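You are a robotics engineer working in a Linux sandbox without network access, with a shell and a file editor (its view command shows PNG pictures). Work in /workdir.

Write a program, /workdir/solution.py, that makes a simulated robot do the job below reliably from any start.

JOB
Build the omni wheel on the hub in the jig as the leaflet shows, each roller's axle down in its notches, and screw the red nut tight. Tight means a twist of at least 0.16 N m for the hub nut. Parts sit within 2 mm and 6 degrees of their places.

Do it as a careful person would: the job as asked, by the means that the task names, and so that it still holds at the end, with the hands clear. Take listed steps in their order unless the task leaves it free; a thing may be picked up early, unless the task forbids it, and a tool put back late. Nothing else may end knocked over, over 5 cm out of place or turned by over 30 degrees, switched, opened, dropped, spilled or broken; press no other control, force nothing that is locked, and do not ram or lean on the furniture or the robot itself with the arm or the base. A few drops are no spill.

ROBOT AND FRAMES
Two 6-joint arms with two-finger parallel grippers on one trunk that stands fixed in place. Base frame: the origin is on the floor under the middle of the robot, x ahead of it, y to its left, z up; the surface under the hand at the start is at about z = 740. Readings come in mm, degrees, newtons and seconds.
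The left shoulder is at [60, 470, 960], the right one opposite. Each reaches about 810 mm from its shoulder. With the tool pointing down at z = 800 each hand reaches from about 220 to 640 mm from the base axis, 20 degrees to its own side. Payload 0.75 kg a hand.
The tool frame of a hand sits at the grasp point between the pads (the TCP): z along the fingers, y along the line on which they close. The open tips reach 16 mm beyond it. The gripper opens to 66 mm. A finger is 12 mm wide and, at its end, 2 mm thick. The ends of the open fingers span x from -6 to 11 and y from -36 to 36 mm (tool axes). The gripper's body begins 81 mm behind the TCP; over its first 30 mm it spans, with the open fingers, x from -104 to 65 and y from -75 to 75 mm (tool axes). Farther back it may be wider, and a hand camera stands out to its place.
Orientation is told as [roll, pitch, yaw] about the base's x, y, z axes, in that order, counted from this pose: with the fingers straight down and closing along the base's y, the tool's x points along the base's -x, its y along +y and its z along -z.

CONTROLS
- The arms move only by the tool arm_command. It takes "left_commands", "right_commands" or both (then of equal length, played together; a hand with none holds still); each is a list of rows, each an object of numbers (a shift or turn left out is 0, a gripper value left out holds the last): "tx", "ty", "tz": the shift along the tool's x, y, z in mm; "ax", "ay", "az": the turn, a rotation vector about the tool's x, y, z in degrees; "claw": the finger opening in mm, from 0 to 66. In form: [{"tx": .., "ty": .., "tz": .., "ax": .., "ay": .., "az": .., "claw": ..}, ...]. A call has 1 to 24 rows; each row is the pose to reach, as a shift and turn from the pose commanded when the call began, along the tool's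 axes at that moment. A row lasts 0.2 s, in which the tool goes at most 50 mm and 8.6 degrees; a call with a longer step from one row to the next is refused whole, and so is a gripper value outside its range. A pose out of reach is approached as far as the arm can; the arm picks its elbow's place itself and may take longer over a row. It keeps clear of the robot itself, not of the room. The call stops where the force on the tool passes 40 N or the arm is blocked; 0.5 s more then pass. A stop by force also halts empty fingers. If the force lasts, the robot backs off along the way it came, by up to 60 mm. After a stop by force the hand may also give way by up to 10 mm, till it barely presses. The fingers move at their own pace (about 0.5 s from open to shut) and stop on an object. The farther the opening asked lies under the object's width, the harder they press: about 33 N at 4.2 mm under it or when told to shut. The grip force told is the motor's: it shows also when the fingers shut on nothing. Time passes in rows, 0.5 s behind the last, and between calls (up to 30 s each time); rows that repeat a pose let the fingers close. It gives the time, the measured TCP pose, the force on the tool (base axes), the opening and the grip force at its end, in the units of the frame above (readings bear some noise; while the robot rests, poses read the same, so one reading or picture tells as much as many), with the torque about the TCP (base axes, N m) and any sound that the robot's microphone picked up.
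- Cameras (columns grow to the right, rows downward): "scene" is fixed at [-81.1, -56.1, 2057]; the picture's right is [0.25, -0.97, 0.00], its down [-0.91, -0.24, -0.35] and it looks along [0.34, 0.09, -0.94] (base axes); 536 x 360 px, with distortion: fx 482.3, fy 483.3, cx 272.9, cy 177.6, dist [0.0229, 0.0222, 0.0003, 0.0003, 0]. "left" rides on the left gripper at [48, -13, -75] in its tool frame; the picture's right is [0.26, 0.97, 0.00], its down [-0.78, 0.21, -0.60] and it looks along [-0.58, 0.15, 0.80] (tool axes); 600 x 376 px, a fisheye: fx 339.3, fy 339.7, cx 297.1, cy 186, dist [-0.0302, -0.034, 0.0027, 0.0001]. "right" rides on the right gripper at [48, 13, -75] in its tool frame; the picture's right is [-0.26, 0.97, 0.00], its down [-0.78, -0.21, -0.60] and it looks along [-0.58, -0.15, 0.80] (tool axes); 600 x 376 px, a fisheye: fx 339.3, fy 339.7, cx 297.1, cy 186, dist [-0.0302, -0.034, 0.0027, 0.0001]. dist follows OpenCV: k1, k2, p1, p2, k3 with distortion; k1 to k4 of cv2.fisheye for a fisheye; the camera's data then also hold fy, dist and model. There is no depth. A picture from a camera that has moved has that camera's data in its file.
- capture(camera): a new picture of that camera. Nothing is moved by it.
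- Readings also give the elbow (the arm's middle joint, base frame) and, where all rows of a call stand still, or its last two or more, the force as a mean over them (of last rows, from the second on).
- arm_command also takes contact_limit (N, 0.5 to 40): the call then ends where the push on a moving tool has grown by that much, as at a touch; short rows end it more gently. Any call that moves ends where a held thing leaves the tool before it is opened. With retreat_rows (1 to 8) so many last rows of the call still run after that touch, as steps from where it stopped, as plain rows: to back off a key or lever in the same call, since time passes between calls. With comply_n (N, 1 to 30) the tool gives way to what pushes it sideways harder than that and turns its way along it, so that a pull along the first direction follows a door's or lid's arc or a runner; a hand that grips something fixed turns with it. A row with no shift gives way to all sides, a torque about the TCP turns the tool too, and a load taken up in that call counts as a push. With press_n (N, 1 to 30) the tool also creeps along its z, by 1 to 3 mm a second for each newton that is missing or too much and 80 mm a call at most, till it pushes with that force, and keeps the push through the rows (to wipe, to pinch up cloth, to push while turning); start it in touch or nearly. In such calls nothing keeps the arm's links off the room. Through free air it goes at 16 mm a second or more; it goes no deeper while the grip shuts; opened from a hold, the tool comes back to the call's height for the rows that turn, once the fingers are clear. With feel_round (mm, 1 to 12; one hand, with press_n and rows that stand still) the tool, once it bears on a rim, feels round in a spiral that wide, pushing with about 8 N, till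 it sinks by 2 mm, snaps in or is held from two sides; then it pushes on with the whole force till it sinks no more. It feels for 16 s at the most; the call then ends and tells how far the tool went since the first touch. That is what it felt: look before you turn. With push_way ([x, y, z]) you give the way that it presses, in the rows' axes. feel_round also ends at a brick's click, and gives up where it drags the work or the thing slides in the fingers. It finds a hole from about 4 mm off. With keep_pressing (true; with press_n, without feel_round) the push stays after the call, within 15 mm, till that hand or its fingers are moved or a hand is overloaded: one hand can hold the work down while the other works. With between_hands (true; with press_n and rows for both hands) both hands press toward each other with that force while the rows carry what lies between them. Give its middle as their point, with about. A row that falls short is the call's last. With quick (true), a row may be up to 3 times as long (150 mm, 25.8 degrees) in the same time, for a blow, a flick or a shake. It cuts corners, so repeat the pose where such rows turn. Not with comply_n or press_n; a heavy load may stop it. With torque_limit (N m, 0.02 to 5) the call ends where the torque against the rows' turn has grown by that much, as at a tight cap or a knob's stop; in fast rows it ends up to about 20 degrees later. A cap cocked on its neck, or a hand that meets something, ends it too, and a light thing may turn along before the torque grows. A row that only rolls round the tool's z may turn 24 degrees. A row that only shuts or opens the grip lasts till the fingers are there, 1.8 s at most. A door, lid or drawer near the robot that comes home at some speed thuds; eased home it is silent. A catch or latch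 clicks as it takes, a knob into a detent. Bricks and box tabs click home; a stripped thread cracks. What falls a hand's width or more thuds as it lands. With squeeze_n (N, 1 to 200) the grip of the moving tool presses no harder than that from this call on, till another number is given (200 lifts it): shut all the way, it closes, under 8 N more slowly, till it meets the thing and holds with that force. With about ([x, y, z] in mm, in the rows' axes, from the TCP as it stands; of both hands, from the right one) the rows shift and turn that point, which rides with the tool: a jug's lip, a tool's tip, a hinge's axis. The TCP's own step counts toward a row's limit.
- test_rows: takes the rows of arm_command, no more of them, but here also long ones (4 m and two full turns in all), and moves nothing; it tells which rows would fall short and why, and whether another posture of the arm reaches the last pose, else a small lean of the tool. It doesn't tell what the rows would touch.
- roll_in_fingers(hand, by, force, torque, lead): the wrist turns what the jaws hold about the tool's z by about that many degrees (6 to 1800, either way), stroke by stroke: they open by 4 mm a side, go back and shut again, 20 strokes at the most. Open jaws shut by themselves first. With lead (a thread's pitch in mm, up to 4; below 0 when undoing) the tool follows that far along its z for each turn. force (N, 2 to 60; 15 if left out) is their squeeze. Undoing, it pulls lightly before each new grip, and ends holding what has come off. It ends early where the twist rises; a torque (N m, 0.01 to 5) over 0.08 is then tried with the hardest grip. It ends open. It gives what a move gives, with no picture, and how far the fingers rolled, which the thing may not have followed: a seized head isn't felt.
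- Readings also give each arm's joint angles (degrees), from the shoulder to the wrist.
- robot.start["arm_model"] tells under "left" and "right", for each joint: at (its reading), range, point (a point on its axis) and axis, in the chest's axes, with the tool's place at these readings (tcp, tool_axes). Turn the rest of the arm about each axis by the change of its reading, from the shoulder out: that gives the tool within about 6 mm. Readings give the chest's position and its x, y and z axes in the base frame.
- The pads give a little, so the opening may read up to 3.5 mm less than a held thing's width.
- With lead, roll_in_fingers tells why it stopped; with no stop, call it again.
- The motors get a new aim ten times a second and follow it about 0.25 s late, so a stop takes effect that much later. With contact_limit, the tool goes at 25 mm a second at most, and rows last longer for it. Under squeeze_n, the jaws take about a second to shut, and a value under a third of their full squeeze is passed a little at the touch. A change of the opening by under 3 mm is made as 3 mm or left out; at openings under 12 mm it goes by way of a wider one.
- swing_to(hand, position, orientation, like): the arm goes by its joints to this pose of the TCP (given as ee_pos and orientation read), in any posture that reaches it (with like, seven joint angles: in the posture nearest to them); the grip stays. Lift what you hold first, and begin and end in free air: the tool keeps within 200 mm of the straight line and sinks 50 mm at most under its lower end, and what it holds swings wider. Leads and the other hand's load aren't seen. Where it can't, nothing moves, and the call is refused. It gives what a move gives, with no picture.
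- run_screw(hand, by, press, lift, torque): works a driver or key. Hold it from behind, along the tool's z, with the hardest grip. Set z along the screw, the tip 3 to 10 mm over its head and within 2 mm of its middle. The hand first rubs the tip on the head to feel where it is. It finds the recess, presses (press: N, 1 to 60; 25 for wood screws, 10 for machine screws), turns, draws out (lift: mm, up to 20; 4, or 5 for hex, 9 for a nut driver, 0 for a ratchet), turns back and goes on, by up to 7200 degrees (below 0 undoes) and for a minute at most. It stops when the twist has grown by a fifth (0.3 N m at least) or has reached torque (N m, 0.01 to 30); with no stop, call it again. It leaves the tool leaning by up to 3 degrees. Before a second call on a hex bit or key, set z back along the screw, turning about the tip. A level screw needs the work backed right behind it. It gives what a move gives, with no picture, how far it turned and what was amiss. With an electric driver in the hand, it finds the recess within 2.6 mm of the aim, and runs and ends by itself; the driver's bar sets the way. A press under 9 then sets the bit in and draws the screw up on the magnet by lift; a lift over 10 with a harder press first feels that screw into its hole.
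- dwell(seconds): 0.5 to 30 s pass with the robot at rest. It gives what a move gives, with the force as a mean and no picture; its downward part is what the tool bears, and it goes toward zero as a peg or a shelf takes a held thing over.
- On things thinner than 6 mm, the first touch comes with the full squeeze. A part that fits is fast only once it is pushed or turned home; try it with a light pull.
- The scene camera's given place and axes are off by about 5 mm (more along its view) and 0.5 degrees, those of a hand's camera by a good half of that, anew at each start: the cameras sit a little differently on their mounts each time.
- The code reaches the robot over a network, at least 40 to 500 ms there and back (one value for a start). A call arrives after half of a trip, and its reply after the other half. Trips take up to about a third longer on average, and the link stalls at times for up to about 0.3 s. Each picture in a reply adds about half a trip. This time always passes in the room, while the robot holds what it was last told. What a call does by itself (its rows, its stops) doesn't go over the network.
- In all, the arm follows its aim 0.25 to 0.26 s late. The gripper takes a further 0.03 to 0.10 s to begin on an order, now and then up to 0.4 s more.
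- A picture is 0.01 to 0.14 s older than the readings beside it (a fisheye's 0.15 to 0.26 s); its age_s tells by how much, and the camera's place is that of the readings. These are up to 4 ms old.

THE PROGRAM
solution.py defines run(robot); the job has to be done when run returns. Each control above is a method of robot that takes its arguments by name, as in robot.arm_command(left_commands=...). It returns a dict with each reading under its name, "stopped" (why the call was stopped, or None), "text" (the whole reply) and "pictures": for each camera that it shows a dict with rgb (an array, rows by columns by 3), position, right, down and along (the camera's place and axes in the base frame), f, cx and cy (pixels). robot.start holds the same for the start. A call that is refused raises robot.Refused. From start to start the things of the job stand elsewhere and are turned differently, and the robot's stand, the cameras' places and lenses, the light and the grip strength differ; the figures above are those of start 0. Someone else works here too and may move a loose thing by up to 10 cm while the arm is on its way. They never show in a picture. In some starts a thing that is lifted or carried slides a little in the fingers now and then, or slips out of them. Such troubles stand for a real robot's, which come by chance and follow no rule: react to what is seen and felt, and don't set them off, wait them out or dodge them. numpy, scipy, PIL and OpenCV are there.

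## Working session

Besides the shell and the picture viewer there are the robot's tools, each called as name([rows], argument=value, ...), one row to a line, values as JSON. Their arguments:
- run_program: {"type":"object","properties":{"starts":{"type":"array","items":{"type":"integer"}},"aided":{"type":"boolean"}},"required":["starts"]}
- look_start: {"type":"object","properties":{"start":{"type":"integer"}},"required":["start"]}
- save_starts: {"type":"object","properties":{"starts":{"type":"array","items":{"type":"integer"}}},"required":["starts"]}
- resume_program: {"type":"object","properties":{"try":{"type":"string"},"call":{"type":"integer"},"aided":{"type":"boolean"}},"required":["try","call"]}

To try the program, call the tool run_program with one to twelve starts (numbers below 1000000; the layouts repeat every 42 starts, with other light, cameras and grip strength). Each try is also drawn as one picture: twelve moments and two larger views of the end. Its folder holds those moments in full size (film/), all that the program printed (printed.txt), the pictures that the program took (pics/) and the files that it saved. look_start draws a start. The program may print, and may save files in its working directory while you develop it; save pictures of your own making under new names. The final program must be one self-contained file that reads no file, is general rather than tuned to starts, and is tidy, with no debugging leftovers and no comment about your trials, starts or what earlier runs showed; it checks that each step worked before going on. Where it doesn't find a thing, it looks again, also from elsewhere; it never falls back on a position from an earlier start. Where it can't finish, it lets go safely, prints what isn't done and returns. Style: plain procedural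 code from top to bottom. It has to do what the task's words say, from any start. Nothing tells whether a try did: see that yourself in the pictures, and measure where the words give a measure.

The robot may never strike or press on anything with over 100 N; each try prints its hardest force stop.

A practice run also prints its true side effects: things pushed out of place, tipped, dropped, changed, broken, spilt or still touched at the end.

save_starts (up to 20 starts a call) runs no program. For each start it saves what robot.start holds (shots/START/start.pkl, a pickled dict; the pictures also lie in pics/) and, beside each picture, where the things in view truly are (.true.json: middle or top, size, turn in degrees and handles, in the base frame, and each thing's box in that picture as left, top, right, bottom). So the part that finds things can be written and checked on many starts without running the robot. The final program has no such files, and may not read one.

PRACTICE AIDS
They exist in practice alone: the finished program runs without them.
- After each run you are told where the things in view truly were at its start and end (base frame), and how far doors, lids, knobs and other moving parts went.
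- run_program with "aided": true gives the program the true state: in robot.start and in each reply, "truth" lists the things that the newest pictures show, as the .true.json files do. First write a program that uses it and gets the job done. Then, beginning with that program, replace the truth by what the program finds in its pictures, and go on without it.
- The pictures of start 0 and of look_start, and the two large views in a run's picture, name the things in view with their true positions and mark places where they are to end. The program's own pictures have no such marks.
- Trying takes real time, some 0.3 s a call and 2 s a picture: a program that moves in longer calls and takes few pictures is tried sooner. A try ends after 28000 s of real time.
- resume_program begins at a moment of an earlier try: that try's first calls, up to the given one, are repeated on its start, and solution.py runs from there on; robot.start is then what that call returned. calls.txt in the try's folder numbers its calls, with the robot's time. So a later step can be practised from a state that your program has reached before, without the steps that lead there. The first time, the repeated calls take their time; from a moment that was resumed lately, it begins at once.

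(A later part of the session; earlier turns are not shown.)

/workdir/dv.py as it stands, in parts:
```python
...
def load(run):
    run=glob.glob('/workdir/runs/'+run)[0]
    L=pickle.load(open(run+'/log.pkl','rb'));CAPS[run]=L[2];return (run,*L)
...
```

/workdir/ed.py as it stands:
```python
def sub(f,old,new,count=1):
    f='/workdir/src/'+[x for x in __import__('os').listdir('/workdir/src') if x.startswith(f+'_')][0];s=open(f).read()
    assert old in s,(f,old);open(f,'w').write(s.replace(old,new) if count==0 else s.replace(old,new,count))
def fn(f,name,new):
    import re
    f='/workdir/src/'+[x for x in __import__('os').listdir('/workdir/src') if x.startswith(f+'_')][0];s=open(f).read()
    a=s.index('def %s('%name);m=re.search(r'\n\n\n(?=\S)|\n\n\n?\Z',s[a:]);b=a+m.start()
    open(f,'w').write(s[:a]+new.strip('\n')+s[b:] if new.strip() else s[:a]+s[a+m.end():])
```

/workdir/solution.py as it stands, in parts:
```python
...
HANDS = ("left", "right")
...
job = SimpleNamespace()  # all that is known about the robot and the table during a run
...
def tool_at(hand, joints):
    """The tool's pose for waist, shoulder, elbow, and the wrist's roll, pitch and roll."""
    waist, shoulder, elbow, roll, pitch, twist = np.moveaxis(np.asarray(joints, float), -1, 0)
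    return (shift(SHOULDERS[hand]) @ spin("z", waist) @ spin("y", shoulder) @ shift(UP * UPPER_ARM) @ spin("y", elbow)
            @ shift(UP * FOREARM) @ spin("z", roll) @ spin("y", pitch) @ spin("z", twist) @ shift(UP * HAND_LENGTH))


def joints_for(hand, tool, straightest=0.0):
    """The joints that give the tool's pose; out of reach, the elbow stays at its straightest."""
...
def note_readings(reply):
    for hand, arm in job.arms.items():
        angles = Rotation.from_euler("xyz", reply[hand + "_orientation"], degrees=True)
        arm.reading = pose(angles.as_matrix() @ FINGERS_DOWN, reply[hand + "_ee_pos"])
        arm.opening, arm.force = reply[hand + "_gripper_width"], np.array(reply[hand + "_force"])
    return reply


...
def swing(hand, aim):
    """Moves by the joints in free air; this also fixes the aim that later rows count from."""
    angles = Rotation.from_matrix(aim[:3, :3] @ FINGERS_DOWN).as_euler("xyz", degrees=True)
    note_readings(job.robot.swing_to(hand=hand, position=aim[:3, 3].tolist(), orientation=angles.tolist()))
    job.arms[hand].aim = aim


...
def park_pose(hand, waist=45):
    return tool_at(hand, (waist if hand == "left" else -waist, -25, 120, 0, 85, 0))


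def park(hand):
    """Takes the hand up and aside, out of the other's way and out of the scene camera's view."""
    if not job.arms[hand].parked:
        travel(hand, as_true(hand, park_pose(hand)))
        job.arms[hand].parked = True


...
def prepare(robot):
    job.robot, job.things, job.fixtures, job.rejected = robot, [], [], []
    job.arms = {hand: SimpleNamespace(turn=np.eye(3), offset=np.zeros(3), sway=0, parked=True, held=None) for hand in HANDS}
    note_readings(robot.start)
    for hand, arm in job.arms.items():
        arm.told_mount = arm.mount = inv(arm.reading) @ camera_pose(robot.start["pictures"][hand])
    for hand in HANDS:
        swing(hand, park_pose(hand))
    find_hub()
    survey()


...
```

```bash
cd /workdir && python3 - <<'E'
exec(open('ed.py').read())
sub('j','''        swing(hand, park_pose(hand))
''','''        swing_aside(hand)
''')
sub('e','''def park(hand):
''','''def swing_aside(hand):
    """Parks the hand from its starting pose, in two swings, as a single one may stray too far from the straight line."""
    ends = joints_for(hand, np.array([job.arms[hand].reading, park_pose(hand)]))
    for joints in np.linspace(*ends, 3)[1:]:
        swing(hand, tool_at(hand, joints))


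def park(hand):
''')
E
diff -r src src_037; cat src/[a-y]_*.py > solution.py; python3 - <<'E'
import pickle,glob,os
import numpy as np
exec(open('/workdir/solution.py').read())
for h in HANDS:
    print(np.round(joints_for(h,park_pose(h)),2), np.abs(tool_at(h,joints_for(h,park_pose(h)))-park_pose(h)).max())
# the wrist's roll and twist at the starts must interpolate without a wrap
for d in sorted(glob.glob('/workdir/shots/*'),key=lambda s:int(os.path.basename(s))):
    s=pickle.load(open(d+'/start.pkl','rb'))
    job.arms={h:SimpleNamespace() for h in HANDS}
    note_readings(s)
    print(os.path.basename(d),[np.round(joints_for(h,job.arms[h].reading)).tolist() for h in HANDS]) if int(os.path.basename(d))%9==1 else None
E
```

```text
diff -r src/e_motion.py src_037/e_motion.py
166,172d165
< def swing_aside(hand):
<     """Parks the hand from its starting pose, in two swings, as a single one may stray too far from the straight line."""
<     ends = joints_for(hand, np.array([job.arms[hand].reading, park_pose(hand)]))
<     for joints in np.linspace(*ends, 3)[1:]:
<         swing(hand, tool_at(hand, joints))
< 
< 
diff -r src/j_job.py src_037/j_job.py
10c10
<         swing_aside(hand)
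---
>         swing(hand, park_pose(hand))
[ 45. -25. 120.   0.  85.  -0.] 1.1368683772161603e-13
[-45. -25. 120.  -0.  85.   0.] 1.1368683772161603e-13
1 [[-51.0, 21.0, 69.0, -0.0, 91.0, -51.0], [44.0, 32.0, 67.0, -0.0, 82.0, 44.0]]
10 [[-29.0, 1.0, 96.0, 0.0, 83.0, -29.0], [63.0, 45.0, 32.0, -0.0, 105.0, 63.0]]
19 [[-60.0, 24.0, 61.0, -0.0, 96.0, -60.0], [60.0, 22.0, 64.0, -0.0, 95.0, 60.0]]
28 [[-51.0, 23.0, 69.0, 0.0, 89.0, -51.0], [54.0, 37.0, 53.0, -0.0, 91.0, 54.0]]
37 [[-15.0, 6.0, 93.0, 0.0, 82.0, -15.0], [65.0, 52.0, 33.0, 0.0, 96.0, 65.0]]
163 [[-7.0, 5.0, 86.0, 0.0, 90.0, -7.0], [65.0, 57.0, 19.0, 0.0, 105.0, 65.0]]
```

run_program(starts=[205,1008,1009,1010,1011,1012,1013,1014,1015,1016,1017,1018])

```text
start 205: the program ran to its end; ended at 886 s after 626 calls; force stops 0; side effects: none; picture: runs/040_start205/film.png
truly, at the start (base frame, mm): notched plate middle [243.0, 55.0, 747.0], turned -99.0 degrees; star plate middle [396.0, -210.0, 748.0], turned 74.0 degrees; rubber roller middle [620.0, 288.0, 752.0], turned -71.0 degrees; rubber roller middle [470.0, 132.0, 752.0], turned 175.0 degrees; rubber roller middle [310.0, 372.0, 752.0], turned -35.0 degrees; rubber roller middle [263.0, 157.0, 752.0], turned 6.0 degrees; rubber roller middle [463.0, -17.0, 752.0], turned -125.0 degrees; rubber roller middle [266.0, 254.0, 761.0], turned 122.0 degrees; rubber roller middle [393.0, 290.0, 761.0], turned -123.0 degrees; rubber roller middle [381.0, -56.0, 752.0], turned 33.0 degrees; hub nut middle [211.0, 165.0, 747.0], turned 59.0 degrees; wheel hub middle [390.0, 80.0, 782.0], turned -90.0 degrees; parts board middle [380.0, 255.0, 746.0], turned -90.0 degrees; leaflet middle [678.0, -28.0, 873.0], turned -83.0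 degrees
truly, at the end (base frame, mm): notched plate middle [390.0, 80.0, 779.0], turned 0.0 degrees; star plate middle [390.0, 80.0, 795.0], turned -180.0 degrees; rubber roller middle [425.0, 45.0, 784.0], turned 135.0 degrees; rubber roller middle [439.0, 80.0, 784.0], turned 0.0 degrees; rubber roller middle [355.0, 115.0, 784.0], turned 135.0 degrees; rubber roller middle [354.0, 45.0, 784.0], turned 46.0 degrees; rubber roller middle [390.0, 30.0, 784.0], turned -90.0 degrees; rubber roller middle [390.0, 130.0, 784.0], turned 90.0 degrees; rubber roller middle [340.0, 80.0, 784.0], turned 180.0 degrees; rubber roller middle [425.0, 115.0, 784.0], turned 45.0 degrees; hub nut middle [390.0, 80.0, 812.0], turned -40.0 degrees; black lead middle [338.0, -470.0, 743.0]; black plug middle [437.0, -494.0, 746.0], turned -90.0 degrees; red lead middle [343.0, -365.0, 743.0]; black plug middle [437.0, -446.0, 746.0], turned -90.0 degrees; red plug middle [436.0, -389.0, 746.0], turned -90.0 degrees
The wheel is built and its nut is tight.

start 1008: the program ran to its end; ended at 1005 s after 710 calls; force stops 0; side effects: none; picture: runs/040_start1008/film.png
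truly, at the start (base frame, mm): notched plate middle [354.0, -203.0, 747.0], turned -7.0 degrees; star plate middle [511.0, -94.0, 748.0], turned 75.0 degrees; rubber roller middle [399.0, 320.0, 752.0], turned -122.0 degrees; rubber roller middle [576.0, 162.0, 752.0], turned 13.0 degrees; rubber roller middle [362.0, -50.0, 752.0], turned 2.0 degrees; rubber roller middle [278.0, 309.0, 752.0], turned -11.0 degrees; rubber roller middle [307.0, -5.0, 752.0], turned 162.0 degrees; rubber roller middle [418.0, 219.0, 761.0], turned 142.0 degrees; rubber roller middle [527.0, 77.0, 752.0], turned 63.0 degrees; rubber roller middle [647.0, 276.0, 752.0], turned -48.0 degrees; hub nut middle [287.0, -59.0, 747.0], turned -79.0 degrees; wheel hub middle [440.0, 30.0, 782.0], turned -90.0 degrees; parts board middle [430.0, 205.0, 746.0], turned -90.0 degrees; red lead middle [393.0, -415.0, 743.0]; red plug middle [486.0, -391.0, 746.0], turned -90.0 degrees; leaflet middle [732.0, -52.0, 873.0], turned -86.0 degrees
truly, at the end (base frame, mm): notched plate middle [440.0, 30.0, 779.0], turned -91.0 degrees; star plate middle [440.0, 30.0, 795.0], turned 89.0 degrees; rubber roller middle [442.0, 80.0, 784.0], turned -91.0 degrees; rubber roller middle [476.0, 64.0, 784.0], turned 44.0 degrees; rubber roller middle [439.0, -20.0, 784.0], turned -91.0 degrees; rubber roller middle [406.0, 66.0, 784.0], turned -46.0 degrees; rubber roller middle [475.0, -6.0, 784.0], turned 133.0 degrees; rubber roller middle [390.0, 31.0, 784.0], turned -1.0 degrees; rubber roller middle [404.0, -4.0, 784.0], turned 44.0 degrees; rubber roller middle [490.0, 29.0, 784.0], turned 179.0 degrees; hub nut middle [440.0, 30.0, 812.0], turned 25.0 degrees; black lead middle [388.0, -520.0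, 743.0]; red lead middle [393.0, -415.0, 743.0]; black plug middle [487.0, -544.0, 746.0], turned -90.0 degrees; black plug middle [487.0, -496.0, 746.0], turned -90.0 degrees; red plug middle [486.0, -439.0, 746.0], turned -90.0 degrees
The wheel is built and its nut is tight.

start 1009: the program ran to its end; ended at 1107 s after 799 calls; force stops 0; side effects: none; picture: runs/040_start1009/film.png
truly, at the start (base frame, mm): notched plate middle [520.0, -298.0, 747.0], turned 67.0 degrees; star plate middle [545.0, -137.0, 748.0], turned -95.0 degrees; rubber roller middle [389.0, 49.0, 752.0], turned 115.0 degrees; rubber roller middle [661.0, 235.0, 752.0], turned 163.0 degrees; rubber roller middle [412.0, 179.0, 761.0], turned -17.0 degrees; rubber roller middle [399.0, -34.0, 752.0], turned -108.0 degrees; rubber roller middle [312.0, 94.0, 752.0], turned -74.0 degrees; rubber roller middle [460.0, 263.0, 752.0], turned 123.0 degrees; rubber roller middle [402.0, 267.0, 752.0], turned -142.0 degrees; rubber roller middle [537.0, 65.0, 752.0], turned 5.0 degrees; hub nut middle [382.0, -245.0, 747.0], turned 71.0 degrees; wheel hub middle [490.0, -20.0, 782.0], turned -90.0 degrees; parts board middle [480.0, 155.0, 746.0], turned -90.0 degrees
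truly, at the end (base frame, mm): notched plate middle [490.0, -20.0, 779.0], turned 88.0 degrees; star plate middle [490.0, -20.0, 795.0], turned -92.0 degrees; rubber roller middle [523.0, -57.0, 784.0], turned 133.0 degrees; rubber roller middle [457.0, 17.0, 784.0], turned -47.0 degrees; rubber roller middle [540.0, -23.0, 784.0], turned 178.0 degrees; rubber roller middle [454.0, -54.0, 784.0], turned 43.0 degrees; rubber roller middle [488.0, -70.0, 784.0], turned -93.0 degrees; rubber roller middle [492.0, 29.0, 784.0], turned 88.0 degrees; rubber roller middle [440.0, -18.0, 784.0], turned 178.0 degrees; rubber roller middle [527.0, 13.0, 784.0], turned 43.0 degrees; hub nut middle [490.0, -20.0, 812.0], turned 68.0 degrees; black lead middle [438.0, -570.0, 743.0]; red lead middle [443.0, -465.0, 743.0]; black plug middle [537.0, -594.0, 746.0], turned -90.0 degrees
The wheel is built and its nut is tight.

start 1010: the program ran to its end; ended at 732 s after 555 calls; force stops 0; side effects: none; picture: runs/040_start1010/film.png
truly, at the start (base frame, mm): notched plate middle [381.0, -249.0, 747.0], turned -7.0 degrees; star plate middle [529.0, -341.0, 748.0], turned 82.0 degrees; rubber roller middle [356.0, -72.0, 752.0], turned 114.0 degrees; rubber roller middle [584.0, 38.0, 752.0], turned 126.0 degrees; rubber roller middle [388.0, 207.0, 752.0], turned 158.0 degrees; rubber roller middle [657.0, 196.0, 752.0], turned -140.0 degrees; rubber roller middle [562.0, -84.0, 752.0], turned -133.0 degrees; rubber roller middle [499.0, -105.0, 752.0], turned 149.0 degrees; rubber roller middle [489.0, -165.0, 752.0], turned 26.0 degrees; rubber roller middle [313.0, 94.0, 761.0], turned 65.0 degrees; hub nut middle [579.0, -200.0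, 747.0], turned 79.0 degrees; wheel hub middle [440.0, -70.0, 782.0], turned -90.0 degrees; parts board middle [430.0, 105.0, 746.0], turned -90.0 degrees; leaflet middle [717.0, -107.0, 873.0], turned -90.0 degrees; red lead middle [393.0, -515.0, 743.0]; red plug middle [487.0, -491.0, 746.0], turned -90.0 degrees
truly, at the end (base frame, mm): notched plate middle [440.0, -70.0, 779.0], turned -1.0 degrees; star plate middle [529.0, -341.0, 748.0], turned 82.0 degrees; rubber roller middle [490.0, -71.0, 784.0], turned 179.0 degrees; rubber roller middle [441.0, -20.0, 784.0], turned -91.0 degrees; rubber roller middle [390.0, -69.0, 784.0], turned 180.0 degrees; rubber roller middle [657.0, 196.0, 752.0], turned -140.0 degrees; rubber roller middle [405.0, -105.0, 784.0], turned 45.0 degrees; rubber roller middle [439.0, -119.0, 784.0], turned -91.0 degrees; rubber roller middle [476.0, -35.0, 784.0], turned -136.0 degrees; rubber roller middle [405.0, -35.0, 784.0], turned -46.0 degrees; hub nut middle [579.0, -200.0, 747.0], turned 79.0 degrees; black lead middle [389.0, -620.0, 743.0]; red lead middle [393.0, -515.0, 743.0]; black plug middle [487.0, -596.0, 746.0], turned -90.0 degrees; red plug middle [487.0, -539.0, 746.0], turned -90.0 degrees; black plug middle [487.0, -644.0, 746.0], turned -90.0 degrees
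Stopped: the roller would not go into place. Not done: the rollers, the star plate, the nut.

start 1011: the program ran to its end; ended at 1165 s after 875 calls; force stops 0; side effects: none; picture: runs/040_start1011/film.png
truly, at the start (base frame, mm): notched plate middle [537.0, -219.0, 747.0], turned -158.0 degrees; star plate middle [353.0, -3.0, 748.0], turned -3.0 degrees; rubber roller middle [524.0, 98.0, 752.0], turned -66.0 degrees; rubber roller middle [317.0, 151.0, 752.0], turned -46.0 degrees; rubber roller middle [614.0, 66.0, 752.0], turned 163.0 degrees; rubber roller middle [494.0, 221.0, 761.0], turned -27.0 degrees; rubber roller middle [355.0, 90.0, 752.0], turned 179.0 degrees; rubber roller middle [632.0, 303.0, 752.0], turned -15.0 degrees; rubber roller middle [504.0, -115.0, 752.0], turned -77.0 degrees; rubber roller middle [388.0, 223.0, 761.0], turned -178.0 degrees; hub nut middle [458.0, 315.0, 747.0], turned 135.0 degrees; parts board middle [492.0, 201.0, 746.0], turned -91.0 degrees; wheel hub middle [490.0, 30.0, 782.0], turned -90.0 degrees
truly, at the end (base frame, mm): notched plate middle [490.0, 30.0, 779.0], turned 89.0 degrees; star plate middle [490.0, 30.0, 795.0], turned -1.0 degrees; rubber roller middle [492.0, 80.0, 784.0], turned 89.0 degrees; rubber roller middle [441.0, 32.0, 784.0], turned -1.0 degrees; rubber roller middle [454.0, -4.0, 784.0], turned 44.0 degrees; rubber roller middle [526.0, 64.0, 784.0], turned -136.0 degrees; rubber roller middle [525.0, -5.0, 784.0], turned 134.0 degrees; rubber roller middle [457.0, 66.0, 784.0], turned -46.0 degrees; rubber roller middle [490.0, -20.0, 784.0], turned -91.0 degrees; rubber roller middle [540.0, 30.0, 784.0], turned 179.0 degrees; hub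 nut middle [490.0, 30.0, 812.0], turned -118.0 degrees; black lead middle [438.0, -520.0, 743.0]; red lead middle [443.0, -415.0, 743.0]; black plug middle [537.0, -544.0, 746.0], turned -90.0 degrees
The wheel is built and its nut is tight.

start 1012: the program ran to its end; ended at 847 s after 577 calls; force stops 0; side effects: none; picture: runs/040_start1012/film.png
truly, at the start (base frame, mm): notched plate middle [325.0, -338.0, 747.0], turned -77.0 degrees; star plate middle [480.0, -360.0, 748.0], turned 0.0 degrees; rubber roller middle [417.0, -17.0, 761.0], turned -78.0 degrees; rubber roller middle [339.0, -211.0, 752.0], turned -53.0 degrees; rubber roller middle [565.0, -257.0, 752.0], turned -76.0 degrees; rubber roller middle [281.0, -138.0, 752.0], turned 177.0 degrees; rubber roller middle [565.0, -139.0, 752.0], turned -16.0 degrees; rubber roller middle [482.0, 134.0, 752.0], turned -146.0 degrees; rubber roller middle [386.0, 132.0, 752.0], turned 83.0 degrees; rubber roller middle [579.0, -10.0, 752.0], turned -6.0 degrees; hub nut middle [340.0, -94.0, 747.0], turned -124.0 degrees; parts board middle [409.0, 24.0, 746.0], turned -90.0 degrees; wheel hub middle [440.0, -170.0, 782.0], turned -90.0 degrees; leaflet middle [732.0, -117.0, 873.0], turned -82.0 degrees; red plug middle [486.0, -591.0, 746.0], turned -90.0 degrees; red lead middle [393.0, -615.0, 743.0]
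truly, at the end (base frame, mm): notched plate middle [440.0, -170.0, 779.0], turned -92.0 degrees; star plate middle [480.0, -360.0, 748.0], turned 0.0 degrees; rubber roller middle [490.0, -172.0, 784.0], turned -2.0 degrees; rubber roller middle [477.0, -136.0, 784.0], turned -136.0 degrees; rubber roller middle [405.0, -205.0, 784.0], turned -137.0 degrees; rubber roller middle [281.0, -138.0, 752.0], turned 177.0 degrees; rubber roller middle [442.0, -120.0, 784.0], turned -92.0 degrees; rubber roller middle [406.0, -134.0, 784.0], turned 133.0 degrees; rubber roller middle [440.0, -220.0, 784.0], turned 88.0 degrees; rubber roller middle [390.0, -168.0, 784.0], turned 178.0 degrees; hub nut middle [340.0, -94.0, 747.0], turned -124.0 degrees; red lead middle [393.0, -615.0, 743.0]; black lead middle [388.0, -720.0, 743.0]; red plug middle [486.0, -591.0, 746.0], turned -90.0 degrees; red plug middle [486.0, -639.0, 746.0], turned -90.0 degrees; black plug middle [487.0, -696.0, 746.0], turned -90.0 degrees
Stopped: the roller would not go into place. Not done: the rollers, the star plate, the nut.

start 1013: the program ran to its end; ended at 1270 s after 919 calls; force stops 0; side effects: none; picture: runs/040_start1013/film.png
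truly, at the start (base frame, mm): notched plate middle [395.0, -292.0, 747.0], turned 60.0 degrees; star plate middle [572.0, -269.0, 748.0], turned -179.0 degrees; rubber roller middle [534.0, -129.0, 752.0], turned 87.0 degrees; rubber roller middle [412.0, -146.0, 752.0], turned 158.0 degrees; rubber roller middle [564.0, 99.0, 761.0], turned 125.0 degrees; rubber roller middle [411.0, -45.0, 752.0], turned 84.0 degrees; rubber roller middle [383.0, 264.0, 752.0], turned -150.0 degrees; rubber roller middle [323.0, 144.0, 752.0], turned -159.0 degrees; rubber roller middle [505.0, 73.0, 761.0], turned 15.0 degrees; rubber roller middle [686.0, 262.0, 752.0], turned -85.0 degrees; hub nut middle [305.0, -131.0, 747.0], turned -70.0 degrees; parts board middle [494.0, 128.0, 746.0], turned -81.0 degrees; wheel hub middle [490.0, -20.0, 782.0], turned -90.0 degrees
truly, at the end (base frame, mm): notched plate middle [490.0, -20.0, 779.0], turned -3.0 degrees; star plate middle [490.0, -20.0, 795.0], turned 178.0 degrees; rubber roller middle [523.0, -57.0, 784.0], turned 132.0 degrees; rubber roller middle [454.0, -54.0, 784.0], turned -138.0 degrees; rubber roller middle [492.0, 30.0, 784.0], turned 87.0 degrees; rubber roller middle [487.0, -69.0, 784.0], turned 87.0 degrees; rubber roller middle [457.0, 17.0, 784.0], turned 132.0 degrees; rubber roller middle [440.0, -17.0, 784.0], turned 177.0 degrees; rubber roller middle [540.0, -23.0, 784.0], turned -3.0 degrees; rubber roller middle [527.0, 14.0, 784.0], turned -138.0 degrees; hub nut middle [490.0, -20.0, 812.0], turned -106.0 degrees; black lead middle [438.0, -570.0, 743.0]; red lead middle [443.0, -465.0, 743.0]
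The wheel is built and its nut is tight.

start 1014: the program ran to its end; ended at 1296 s after 748 calls; force stops 0; side effects: none; picture: runs/040_start1014/film.png
truly, at the start (base frame, mm): notched plate middle [398.0, -59.0, 747.0], turned -168.0 degrees; star plate middle [570.0, -114.0, 748.0], turned -9.0 degrees; rubber roller middle [527.0, 191.0, 752.0], turned -101.0 degrees; rubber roller middle [540.0, 393.0, 752.0], turned 141.0 degrees; rubber roller middle [396.0, 70.0, 752.0], turned -72.0 degrees; rubber roller middle [413.0, 175.0, 752.0], turned 36.0 degrees; rubber roller middle [590.0, 120.0, 752.0], turned 97.0 degrees; rubber roller middle [430.0, 407.0, 752.0], turned -166.0 degrees; rubber roller middle [601.0, 35.0, 752.0], turned 3.0 degrees; rubber roller middle [601.0, 296.0, 761.0], turned 141.0 degrees; hub nut middle [333.0, 136.0, 747.0], turned 23.0 degrees; wheel hub middle [490.0, 130.0, 782.0], turned -90.0 degrees; parts board middle [474.0, 283.0, 746.0], turned -93.0 degrees; red lead middle [443.0, -315.0, 743.0]
truly, at the end (base frame, mm): notched plate middle [490.0, 130.0, 779.0], turned 177.0 degrees; star plate middle [490.0, 130.0, 795.0], turned -2.0 degrees; rubber roller middle [523.0, 93.0, 784.0], turned 132.0 degrees; rubber roller middle [456.0, 167.0, 784.0], turned 132.0 degrees; rubber roller middle [526.0, 164.0, 784.0], turned -137.0 degrees; rubber roller middle [453.0, 97.0, 784.0], turned 43.0 degrees; rubber roller middle [539.0, 127.0, 784.0], turned -2.0 degrees; rubber roller middle [492.0, 180.0, 784.0], turned -93.0 degrees; rubber roller middle [440.0, 132.0, 784.0], turned 178.0 degrees; rubber roller middle [488.0, 80.0, 784.0], turned 88.0 degrees; hub nut middle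 [490.0, 130.0, 812.0], turned 145.0 degrees; black lead middle [438.0, -420.0, 743.0]
The wheel is built and its nut is tight.

start 1015: the program ran to its end; ended at 1028 s after 747 calls; force stops 0; side effects: none; picture: runs/040_start1015/film.png
truly, at the start (base frame, mm): notched plate middle [397.0, -197.0, 747.0], turned 0.0 degrees; star plate middle [554.0, -239.0, 748.0], turned 30.0 degrees; rubber roller middle [649.0, 222.0, 752.0], turned -50.0 degrees; rubber roller middle [287.0, 83.0, 752.0], turned 171.0 degrees; rubber roller middle [518.0, 193.0, 761.0], turned 170.0 degrees; rubber roller middle [625.0, 68.0, 752.0], turned -151.0 degrees; rubber roller middle [650.0, 309.0, 752.0], turned -42.0 degrees; rubber roller middle [520.0, 318.0, 752.0], turned 126.0 degrees; rubber roller middle [371.0, 192.0, 761.0], turned 40.0 degrees; rubber roller middle [457.0, 108.0, 752.0], turned -63.0 degrees; hub nut middle [361.0, 57.0, 747.0], turned -21.0 degrees; wheel hub middle [490.0, 30.0, 782.0], turned -90.0 degrees; parts board middle [480.0, 205.0, 746.0], turned -90.0 degrees; red lead middle [443.0, -415.0, 743.0]; red plug middle [537.0, -391.0, 746.0], turned -90.0 degrees; leaflet middle [769.0, -60.0, 873.0], turned -90.0 degrees
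truly, at the end (base frame, mm): notched plate middle [490.0, 30.0, 779.0], turned 87.0 degrees; star plate middle [490.0, 30.0, 795.0], turned 87.0 degrees; rubber roller middle [540.0, 28.0, 784.0], turned 177.0 degrees; rubber roller middle [523.0, -7.0, 784.0], turned 132.0 degrees; rubber roller middle [453.0, -2.0, 784.0], turned 42.0 degrees; rubber roller middle [487.0, -19.0, 784.0], turned -93.0 degrees; rubber roller middle [440.0, 33.0, 784.0], turned 177.0 degrees; rubber roller middle [493.0, 80.0, 784.0], turned 87.0 degrees; rubber roller middle [528.0, 63.0, 784.0], turned 42.0 degrees; rubber roller middle [457.0, 67.0, 784.0], turned -48.0 degrees; hub nut middle [490.0, 30.0, 812.0], turned 65.0 degrees; black lead middle [439.0, -520.0, 743.0]; red lead middle [443.0, -415.0, 743.0]; black plug middle [537.0, -544.0, 746.0], turned -90.0 degrees
The wheel is built and its nut is tight.

start 1016: the program ran to its end; ended at 1289 s after 773 calls; force stops 0; side effects: none; picture: runs/040_start1016/film.png
truly, at the start (base frame, mm): notched plate middle [287.0, -245.0, 747.0], turned 32.0 degrees; star plate middle [489.0, -96.0, 748.0], turned -155.0 degrees; rubber roller middle [366.0, 195.0, 761.0], turned 24.0 degrees; rubber roller middle [530.0, 160.0, 752.0], turned 175.0 degrees; rubber roller middle [461.0, 244.0, 761.0], turned -73.0 degrees; rubber roller middle [362.0, 364.0, 752.0], turned 84.0 degrees; rubber roller middle [297.0, 102.0, 752.0], turned 143.0 degrees; rubber roller middle [209.0, 95.0, 752.0], turned 153.0 degrees; rubber roller middle [543.0, 219.0, 752.0], turned 6.0 degrees; rubber roller middle [448.0, 361.0, 752.0], turned 54.0 degrees; hub nut middle [467.0, 110.0, 747.0], turned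 -173.0 degrees; wheel hub middle [390.0, 80.0, 782.0], turned -90.0 degrees; red plug middle [437.0, -341.0, 746.0], turned -90.0 degrees; parts board middle [364.0, 239.0, 746.0], turned -88.0 degrees; red lead middle [343.0, -365.0, 743.0]; red plug middle [437.0, -389.0, 746.0], turned -90.0 degrees
truly, at the end (base frame, mm): notched plate middle [390.0, 80.0, 779.0], turned -89.0 degrees; star plate middle [390.0, 80.0, 795.0], turned -89.0 degrees; rubber roller middle [355.0, 44.0, 784.0], turned 46.0 degrees; rubber roller middle [389.0, 130.0, 784.0], turned -89.0 degrees; rubber roller middle [440.0, 80.0, 784.0], turned -179.0 degrees; rubber roller middle [426.0, 46.0, 784.0], turned -44.0 degrees; rubber roller middle [340.0, 79.0, 784.0], turned -179.0 degrees; rubber roller middle [425.0, 116.0, 784.0], turned 46.0 degrees; rubber roller middle [390.0, 30.0, 784.0], turned 91.0 degrees; rubber roller middle [354.0, 115.0, 784.0], turned -44.0 degrees; hub nut middle [390.0, 80.0, 812.0], turned -118.0 degrees; black lead middle [338.0, -470.0, 743.0]; black plug middle [437.0, -494.0, 746.0], turned -90.0 degrees; red lead middle [343.0, -365.0, 743.0]; black plug middle [437.0, -446.0, 746.0], turned -90.0 degrees; red plug middle [437.0, -389.0, 746.0], turned -90.0 degrees
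The wheel is built and its nut is tight.

start 1017: the program ran to its end; ended at 1117 s after 584 calls; force stops 0; side effects: none; picture: runs/040_start1017/film.png
truly, at the start (base frame, mm): notched plate middle [376.0, -243.0, 747.0], turned -118.0 degrees; star plate middle [549.0, -228.0, 748.0], turned 18.0 degrees; rubber roller middle [378.0, -89.0, 752.0], turned 143.0 degrees; rubber roller middle [636.0, 29.0, 752.0], turned -84.0 degrees; rubber roller middle [466.0, 68.0, 752.0], turned 88.0 degrees; rubber roller middle [422.0, 267.0, 752.0], turned 147.0 degrees; rubber roller middle [445.0, -128.0, 752.0], turned -3.0 degrees; rubber roller middle [621.0, 3.0, 752.0], turned 24.0 degrees; rubber roller middle [641.0, 266.0, 752.0], turned 129.0 degrees; rubber roller middle [335.0, 131.0, 752.0], turned 56.0 degrees; hub nut middle [399.0, -5.0, 747.0], turned 151.0 degrees; wheel hub middle [490.0, -20.0, 782.0], turned -90.0 degrees; red lead middle [443.0, -465.0, 743.0]; red plug middle [536.0, -441.0, 746.0], turned -90.0 degrees; parts board middle [515.0, 144.0, 746.0], turned -91.0 degrees; red plug middle [536.0, -489.0, 746.0], turned -90.0 degrees
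truly, at the end (base frame, mm): notched plate middle [490.0, -20.0, 779.0], turned 180.0 degrees; star plate middle [549.0, -228.0, 748.0], turned 18.0 degrees; rubber roller middle [456.0, -56.0, 784.0], turned 45.0 degrees; rubber roller middle [649.0, 1.0, 752.0], turned -73.0 degrees; rubber roller middle [490.0, 30.0, 784.0], turned -90.0 degrees; rubber roller middle [440.0, -20.0, 784.0], turned -1.0 degrees; rubber roller middle [525.0, -56.0, 790.0], turned -48.0 degrees; rubber roller middle [491.0, -70.0, 784.0], turned 90.0 degrees; rubber roller middle [455.0, 16.0, 784.0], turned 135.0 degrees; rubber roller middle [526.0, 15.0, 784.0], turned 45.0 degrees; hub nut middle [399.0, -5.0, 747.0], turned 151.0 degrees; black lead middle [438.0, -570.0, 743.0]; red lead middle [443.0, -465.0, 743.0]
Stopped: the roller would not go into place. Not done: the rollers, the star plate, the nut.

start 1018: the program ran to its end; ended at 63 s after 24 calls; force stops 0; side effects: none; picture: runs/040_start1018/film.png
truly, at the start (base frame, mm): notched plate middle [503.0, -153.0, 747.0], turned 147.0 degrees; star plate middle [357.0, 114.0, 748.0], turned 3.0 degrees; rubber roller middle [533.0, 419.0, 752.0], turned 165.0 degrees; rubber roller middle [615.0, 417.0, 752.0], turned 93.0 degrees; rubber roller middle [481.0, 14.0, 752.0], turned 4.0 degrees; rubber roller middle [458.0, 421.0, 752.0], turned -93.0 degrees; rubber roller middle [468.0, 370.0, 761.0], turned -19.0 degrees; rubber roller middle [361.0, 353.0, 752.0], turned -156.0 degrees; rubber roller middle [442.0, 214.0, 752.0], turned -6.0 degrees; rubber roller middle [570.0, 115.0, 752.0], turned 61.0 degrees; hub nut middle [578.0, 171.0, 747.0], turned -141.0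 degrees; parts board middle [512.0, 313.0, 746.0], turned -92.0 degrees; wheel hub middle [490.0, 130.0, 782.0], turned -90.0 degrees; red lead middle [443.0, -315.0, 743.0]; red plug middle [536.0, -291.0, 746.0], turned -90.0 degrees; red plug middle [536.0, -339.0, 746.0], turned -90.0 degrees
truly, at the end (base frame, mm): notched plate middle [503.0, -153.0, 747.0], turned 147.0 degrees; star plate middle [357.0, 114.0, 748.0], turned 3.0 degrees; rubber roller middle [533.0, 419.0, 752.0], turned 165.0 degrees; rubber roller middle [615.0, 417.0, 752.0], turned 93.0 degrees; rubber roller middle [481.0, 14.0, 752.0], turned 4.0 degrees; rubber roller middle [458.0, 421.0, 752.0], turned -93.0 degrees; rubber roller middle [468.0, 370.0, 761.0], turned -19.0 degrees; rubber roller middle [361.0, 353.0, 752.0], turned -156.0 degrees; rubber roller middle [442.0, 214.0, 752.0], turned -6.0 degrees; rubber roller middle [570.0, 115.0, 752.0], turned 61.0 degrees; hub nut middle [578.0, 171.0, 747.0], turned -141.0 degrees; black lead middle [438.0, -420.0, 743.0]
Stopped: the hub was not found. Not done: the notched plate, the rollers, the star plate, the nut.
```

```bash
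cd /workdir && ls runs | tail -16 && cmp solution.py runs/040_start1018/solution.py && cat runs/040_start1018/calls.txt && ls runs/040_start1018/pics | head -50 && cat src/d_survey.py && cat src/z_dev.py
```

```text
038_start38
038_start39
038_start40
038_start41
040_start1008
040_start1009
040_start1010
040_start1011
040_start1012
040_start1013
040_start1014
040_start1015
040_start1016
040_start1017
040_start1018
040_start205
1 1.6 s swing_to
2 3.2 s swing_to
3 5.0 s swing_to
4 6.8 s swing_to
5 6.9 s capture
6 12.8 s arm_command
7 13.0 s capture
8 17.8 s arm_command
9 17.9 s capture
10 22.2 s arm_command
11 22.3 s capture
12 27.6 s arm_command
13 27.7 s capture
14 35.2 s arm_command
15 35.3 s capture
16 41.0 s arm_command
17 41.1 s capture
18 45.3 s arm_command
19 45.4 s capture
20 49.5 s arm_command
21 49.6 s capture
22 55.2 s arm_command
23 55.4 s capture
24 62.7 s arm_command
000_left.json
000_left.png
000_right.json
000_right.png
000_scene.json
000_scene.png
006_scene.json
006_scene.png
009_right.json
009_right.png
011_right.json
011_right.png
014_right.json
014_right.png
017_right.json
017_right.png
020_scene.json
020_scene.png
023_right.json
023_right.png
025_right.json
025_right.png
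028_right.json
028_right.png
031_right.json
031_right.png
# ------------------------------------------------------------------ the map of the table

CELL = 2.0
MAP_X, MAP_Y = np.arange(140, 900, CELL), np.arange(-660, 660, CELL)
MAP = grid(MAP_X, MAP_Y).reshape(len(MAP_X), len(MAP_Y), 2)


def from_above(view, height):
    """The picture spread out on the map at this height, in units of the table top's colour."""
    top = sampled(view.rgb, project(view, np.dstack([MAP, np.full(MAP.shape[:2], TABLE + height)])))
    middle = top[(abs(MAP[..., 0] - 470) < 150) & (abs(MAP[..., 1]) < 300)] + 1
    middle = np.log(middle[middle.mean(1) > 0.5 * np.percentile(middle.mean(1), 80)])
    tints = (middle - middle.mean(1, keepdims=True))[::20]
    commonest = tints[(norm(tints[:, None] - tints[::4], axis=2) < 0.02).sum(1).argmax()]
    usual = np.exp(np.median(middle[norm(middle - middle.mean(1, keepdims=True) - commonest, axis=1) < 0.03], 0))
    return top / usual


def colours_of(top):
    """Masks for the colours that tell the things on the table apart."""
    light = top.mean(2)
    red, green, blue = np.moveaxis(top, 2, 0) / (3 * light + 0.05)
    yellow = (green - blue > 0.2) & (red - green < 0.2)
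    return SimpleNamespace(blue=blue - red > 0.17, yellow=yellow, red=(red - green > 0.27) & ~yellow,
                           dark=(light < 0.42) & (np.ptp(top, axis=2) < 0.17),
                           tan=(red - blue > 0.11) & (red - green < 0.15) & ~yellow & (light > 0.5),
                           white=top.min(2) > 1.13, grey=(abs(red - blue) < 0.06) & (light > 0.55) & (light < 1.2))


def share_within(mask, inner, outer):
    """For each cell, the mean of the mask over a ring around it."""
    radius = np.hypot(*np.meshgrid(*[spread(outer, CELL)] * 2))
    ring = ((radius >= inner) & (radius <= outer)).astype(np.float32)
    return cv2.filter2D(mask.astype(np.float32), -1, ring / ring.sum())


def peaks_of(scores, least, apart, count):
    scores, found = cv2.GaussianBlur(scores.astype(np.float32), (0, 0), 1), []
    while len(found) < count and scores.max() > least:
        found.append(MAP[np.unravel_index(scores.argmax(), scores.shape)])
        scores[norm(MAP - found[-1], axis=2) < apart] = 0
    return found


def large_patches(mask, trim, share=1.0):
    """The connected parts of the mask that have this share of the largest one's size; thin bits do not count."""
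    brush = cv2.getStructuringElement(cv2.MORPH_ELLIPSE, (int(trim / CELL) | 1,) * 2)
    labels = cv2.connectedComponents(cv2.morphologyEx(mask.astype(np.uint8), cv2.MORPH_OPEN, brush))[1]
    sizes = np.bincount(labels.ravel(), minlength=2)
    return (labels > 0) & (sizes[labels] >= share * sizes[1:].max())


def filled_hull(mask):
    filled = np.zeros(mask.shape, np.uint8)
    if mask.any():
        cv2.fillConvexPoly(filled, cv2.convexHull(cv2.findNonZero(mask.astype(np.uint8))), 1)
    return filled > 0


def leaflet_solids(sheet):
    """The leaflet as a wedge that stands on the sheet's near edge and leans back."""
    outline = cv2.approxPolyDP(cv2.convexHull(MAP[sheet].astype(np.float32)), 6, True)[:, 0].astype(float)
    sides = [side for side in zip(outline, np.roll(outline, 1, 0)) if abs(side[0][1] - side[1][1]) > 200]
    if not sides:
        return []
    foot = np.array(min(sides, key=lambda side: side[0][0] + side[1][0]))
    back = unit(foot[0] - foot[1])[::-1] * (1, -1)
    back *= np.sign(back[0])
    return [solid(level(foot, TABLE), level(foot + 200 * back, TABLE), level(foot + 115 * back, TABLE + 270))]


def map_table(view):
    """Notes the bare table top, the parts board and the leaflet; gives the area where parts may lie."""
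    colours = colours_of(from_above(view, 3))
    sheet = filled_hull(large_patches(colours.white & (MAP[..., 0] > 450), 8))
    area = filled_hull(large_patches(colours.grey & ~sheet, 24, 0.15)) & ~sheet
    board = large_patches(colours_of(from_above(view, 9)).tan & area, 16)
    job.board = []
    if board.sum() * CELL ** 2 > 12000:
        job.board = [prism(cv2.boxPoints(cv2.minAreaRect(MAP[board].astype(np.float32))), TABLE - 20, TABLE + 9)]
    job.fixtures = [prism(oblong(900, 900), TABLE - 200, TABLE)] + job.board + (leaflet_solids(sheet) if sheet.any() else [])
    job.room = CELL * cv2.distanceTransform((colours.grey & area).astype(np.uint8), cv2.DIST_L2, 5)
    return area


def floor_under(place):
    on_board = any((planes @ (*place[:2], TABLE, 1)).max() < 0 for planes, _ in job.board)
    return TABLE + 9 * on_board


def spot_hubs(view, area):
    """Poses at which the scene picture may show the hub, the likeliest first."""
    top = from_above(view, 20)
    colours = colours_of(top)
    other = colours.blue | colours.yellow | colours.red | colours.dark | ~area
    detail = np.minimum(norm(np.gradient(top.mean(2)), axis=0), 0.06) / 0.06
    scores = share_within(detail, 0, 34) - 2 * share_within(other, 0, 38)
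    fits = [search(view, HUB, shift((*place, TABLE)) @ spin("z", np.arange(0, 180, 7.5)), grid(spread(24, 2), spread(24, 2), [0]),
                   [], (10, 10, 0.5, 0.2, 0.2, 10), tries=2, blur=0.8) for place in peaks_of(scores, 0.1, 60, 4)]
    return [result.pose for result in sorted(fits, key=lambda result: -result.share)]


def spot_parts(view, area):
    """The loose parts that the scene picture seems to show, as (model, place), the likeliest first."""
    low, high = colours_of(from_above(view, 6)), colours_of(from_above(view, 12))
    plain = low.grey | low.tan
    nearness = np.interp(norm(MAP - job.hub.pose[:2, 3], axis=2), (370, 420, 470, 480), (1, 0.6, 0.5, 0))
    nearness *= np.minimum(*[norm(MAP - shoulder[:2], axis=2) for shoulder in SHOULDERS.values()]) < 810
    spotted = []
    for model, mask, inner, outer, count in ((NOTCHED, low.blue, 48, 68, 2), (STAR, low.yellow, 48, 68, 2),
                                             (NUT, low.red, 15, 24, 3), (ROLLER, high.dark, 11, 24, 11)):
        around = share_within(plain, outer, outer + 8)
        scores = (share_within(mask, 0, inner) - 0.5 * share_within(mask, outer, outer + 8)) * (around > 0.4) * area * nearness
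        spotted += [(model, np.r_[place, floor_under(place) + model.lift]) for place in peaks_of(scores, 0.3, 1.8 * inner, count)]
    return spotted


# ---- development wrapper
import pickle,sys,time,traceback,types,os,base64
np.set_printoptions(suppress=True,linewidth=200,precision=1)
MODELS={m.name:m for m in (HUB,NOTCHED,STAR,NUT,ROLLER)}
D=SimpleNamespace(n=0,t=0,fits=[],depth=0,pic=None,moves=[],out=open('log.txt','w'),truth={})
def P(*a):
    print('%4d %5.0f '%(D.n,D.t)+' '*D.depth+' '.join(str(x) for x in a),file=D.out,flush=True)
class Rob:
    def __init__(s,r): s.r=r;s.start=r.start;s.Refused=r.Refused
    def __getattr__(s,k):
        def f(**kw):
            D.n+=1
            r=getattr(s.r,k)(**kw);D.t=r.get('time_s',D.t)
            if k=='capture':
                D.pic=(D.n,kw['camera']);D.truth[D.n]=r.get('truth')
            else:
                h=kw.get('hand') or ('left' if 'left_commands' in kw else 'right')
                D.moves.append((D.n,k,kw,{a:b for a,b in r.items() if a not in('pictures','truth')}))
                odd=[l for l in r['text'].split('\n') if not l.startswith(('left','right','time_s','chest','stop')) and l.strip()]
                if r['stopped'] or any(w in r['text'] for w in('out of reach','thud','click','crack','sound')): P('!!',k,r['stopped'],str(odd)[:400])
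            return r
        return f
def short(x):
    if isinstance(x,np.ndarray) and x.shape==(4,4): return '<%s y%.1f t%.1f>'%(x[:3,3],np.degrees(np.arctan2(x[1,0],x[0,0])),np.degrees(np.arccos(min(1,abs(x[2,2])))))
    if isinstance(x,SimpleNamespace):
        if hasattr(x,'model'): return x.model.name+(str(x.pose[:3,3].round()) if x.pose is not None else '')
        if hasattr(x,'cost'): return ('plan(%s %.1f w%d %s)'%(x.hand,x.cost,x.width,x.seat and short(x.seat.pose)) if hasattr(x,'hand') else 'noplan')
        return getattr(x,'name','.')
    if isinstance(x,(list,tuple)): return '['+' '.join(short(y) for y in x[:2])+']' if len(x)<3 else '[%d]'%len(x)
    if isinstance(x,float): return '%.1f'%x
    return getattr(x,'__name__',None) or (str(x) if np.size(x)<4 else '..')
def wrap(name,pre=True):
    f=globals()[name]
    def g(*a,**k):
        if pre: P(name,*map(short,a))
        D.depth+=1
        try: r=f(*a,**k)
        finally: D.depth-=1
        if not pre: P(name,*map(short,a),'->',short(r))
        elif r is not None: P('->',short(r))
        return r
    globals()[name]=g
_search=search
def search(view,model,guesses,shifts,blockers,doubt,**k):
    r=_search(view,model,guesses,shifts,blockers,doubt,**k)
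    if D.pic[1]!='scene':
        g=min(guesses,key=lambda g:norm(turn_between(g,r.pose)));e=inv(g)@r.pose
        P('fit',model.name,'#%d'%D.pic[0],r.count,'%.2f'%r.share,'d',r.pose[:3,3]-g[:3,3],'own',e[:3,3],'rot',turn_between(np.eye(4),e))
        D.fits.append(dict(pic=D.pic,lens={a:b for a,b in view.lens.items() if a!='rgb'},camera=view.camera,vb=view.blockers,blockers=[(p.astype(np.float32),c[:0]) for p,c in blockers],model=model.name,guess=g,pose=r.pose,share=r.share,count=r.count,doubt=doubt))
    return r
_nudge=nudge
def nudge(hand,step):
    a=tool_now(hand);r=_nudge(hand,step);b=tool_now(hand)
    P('nudge',step,'got',(b-a)[:3,3],'F',job.arms[hand].force[2],'off',(inv(D.seat)@b@job.arms[hand].in_hand)[:3,3] if getattr(D,'seat',None) is not None and job.arms[hand].held else '');return r
_travel=travel
def travel(hand,goal,*a,**k):
    r=_travel(hand,goal,*a,**k);b=tool_now(hand)
    P('travel',hand,short(goal),'err',(b-goal)[:3,3],turn_between(goal,b),'j',joints_for(hand,job.arms[hand].reading).round(),r);return r
for n in WRAP_PRE: wrap(n)
for n in WRAP_POST: wrap(n,False)
class Pk(pickle.Pickler):
    def persistent_id(s,o):
        if o is job.robot: return 'robot'
        for k,m in MODELS.items():
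            if o is m: return k
class Un(pickle.Unpickler):
    def persistent_load(s,k): return MODELS.get(k)
def checkpoint(k):
    with open('ck%d.pkl'%k,'wb') as f: Pk(f).dump((D.n,vars(job)))
    P('=== checkpoint',k);print('ck',k,'call',D.n,'t',round(D.t))
def restore(robot,data):
    import io,zlib
    D.n,v=Un(io.BytesIO(zlib.decompress(base64.b64decode(data)))).load();vars(job).update(v);job.robot=robot
def dev_run(robot,body):
    try: body(Rob(robot))
    except Exception: P(traceback.format_exc());print(traceback.format_exc()[-700:])
    finally: pickle.dump((D.fits,D.moves,D.truth),open('log.pkl','wb'))
```

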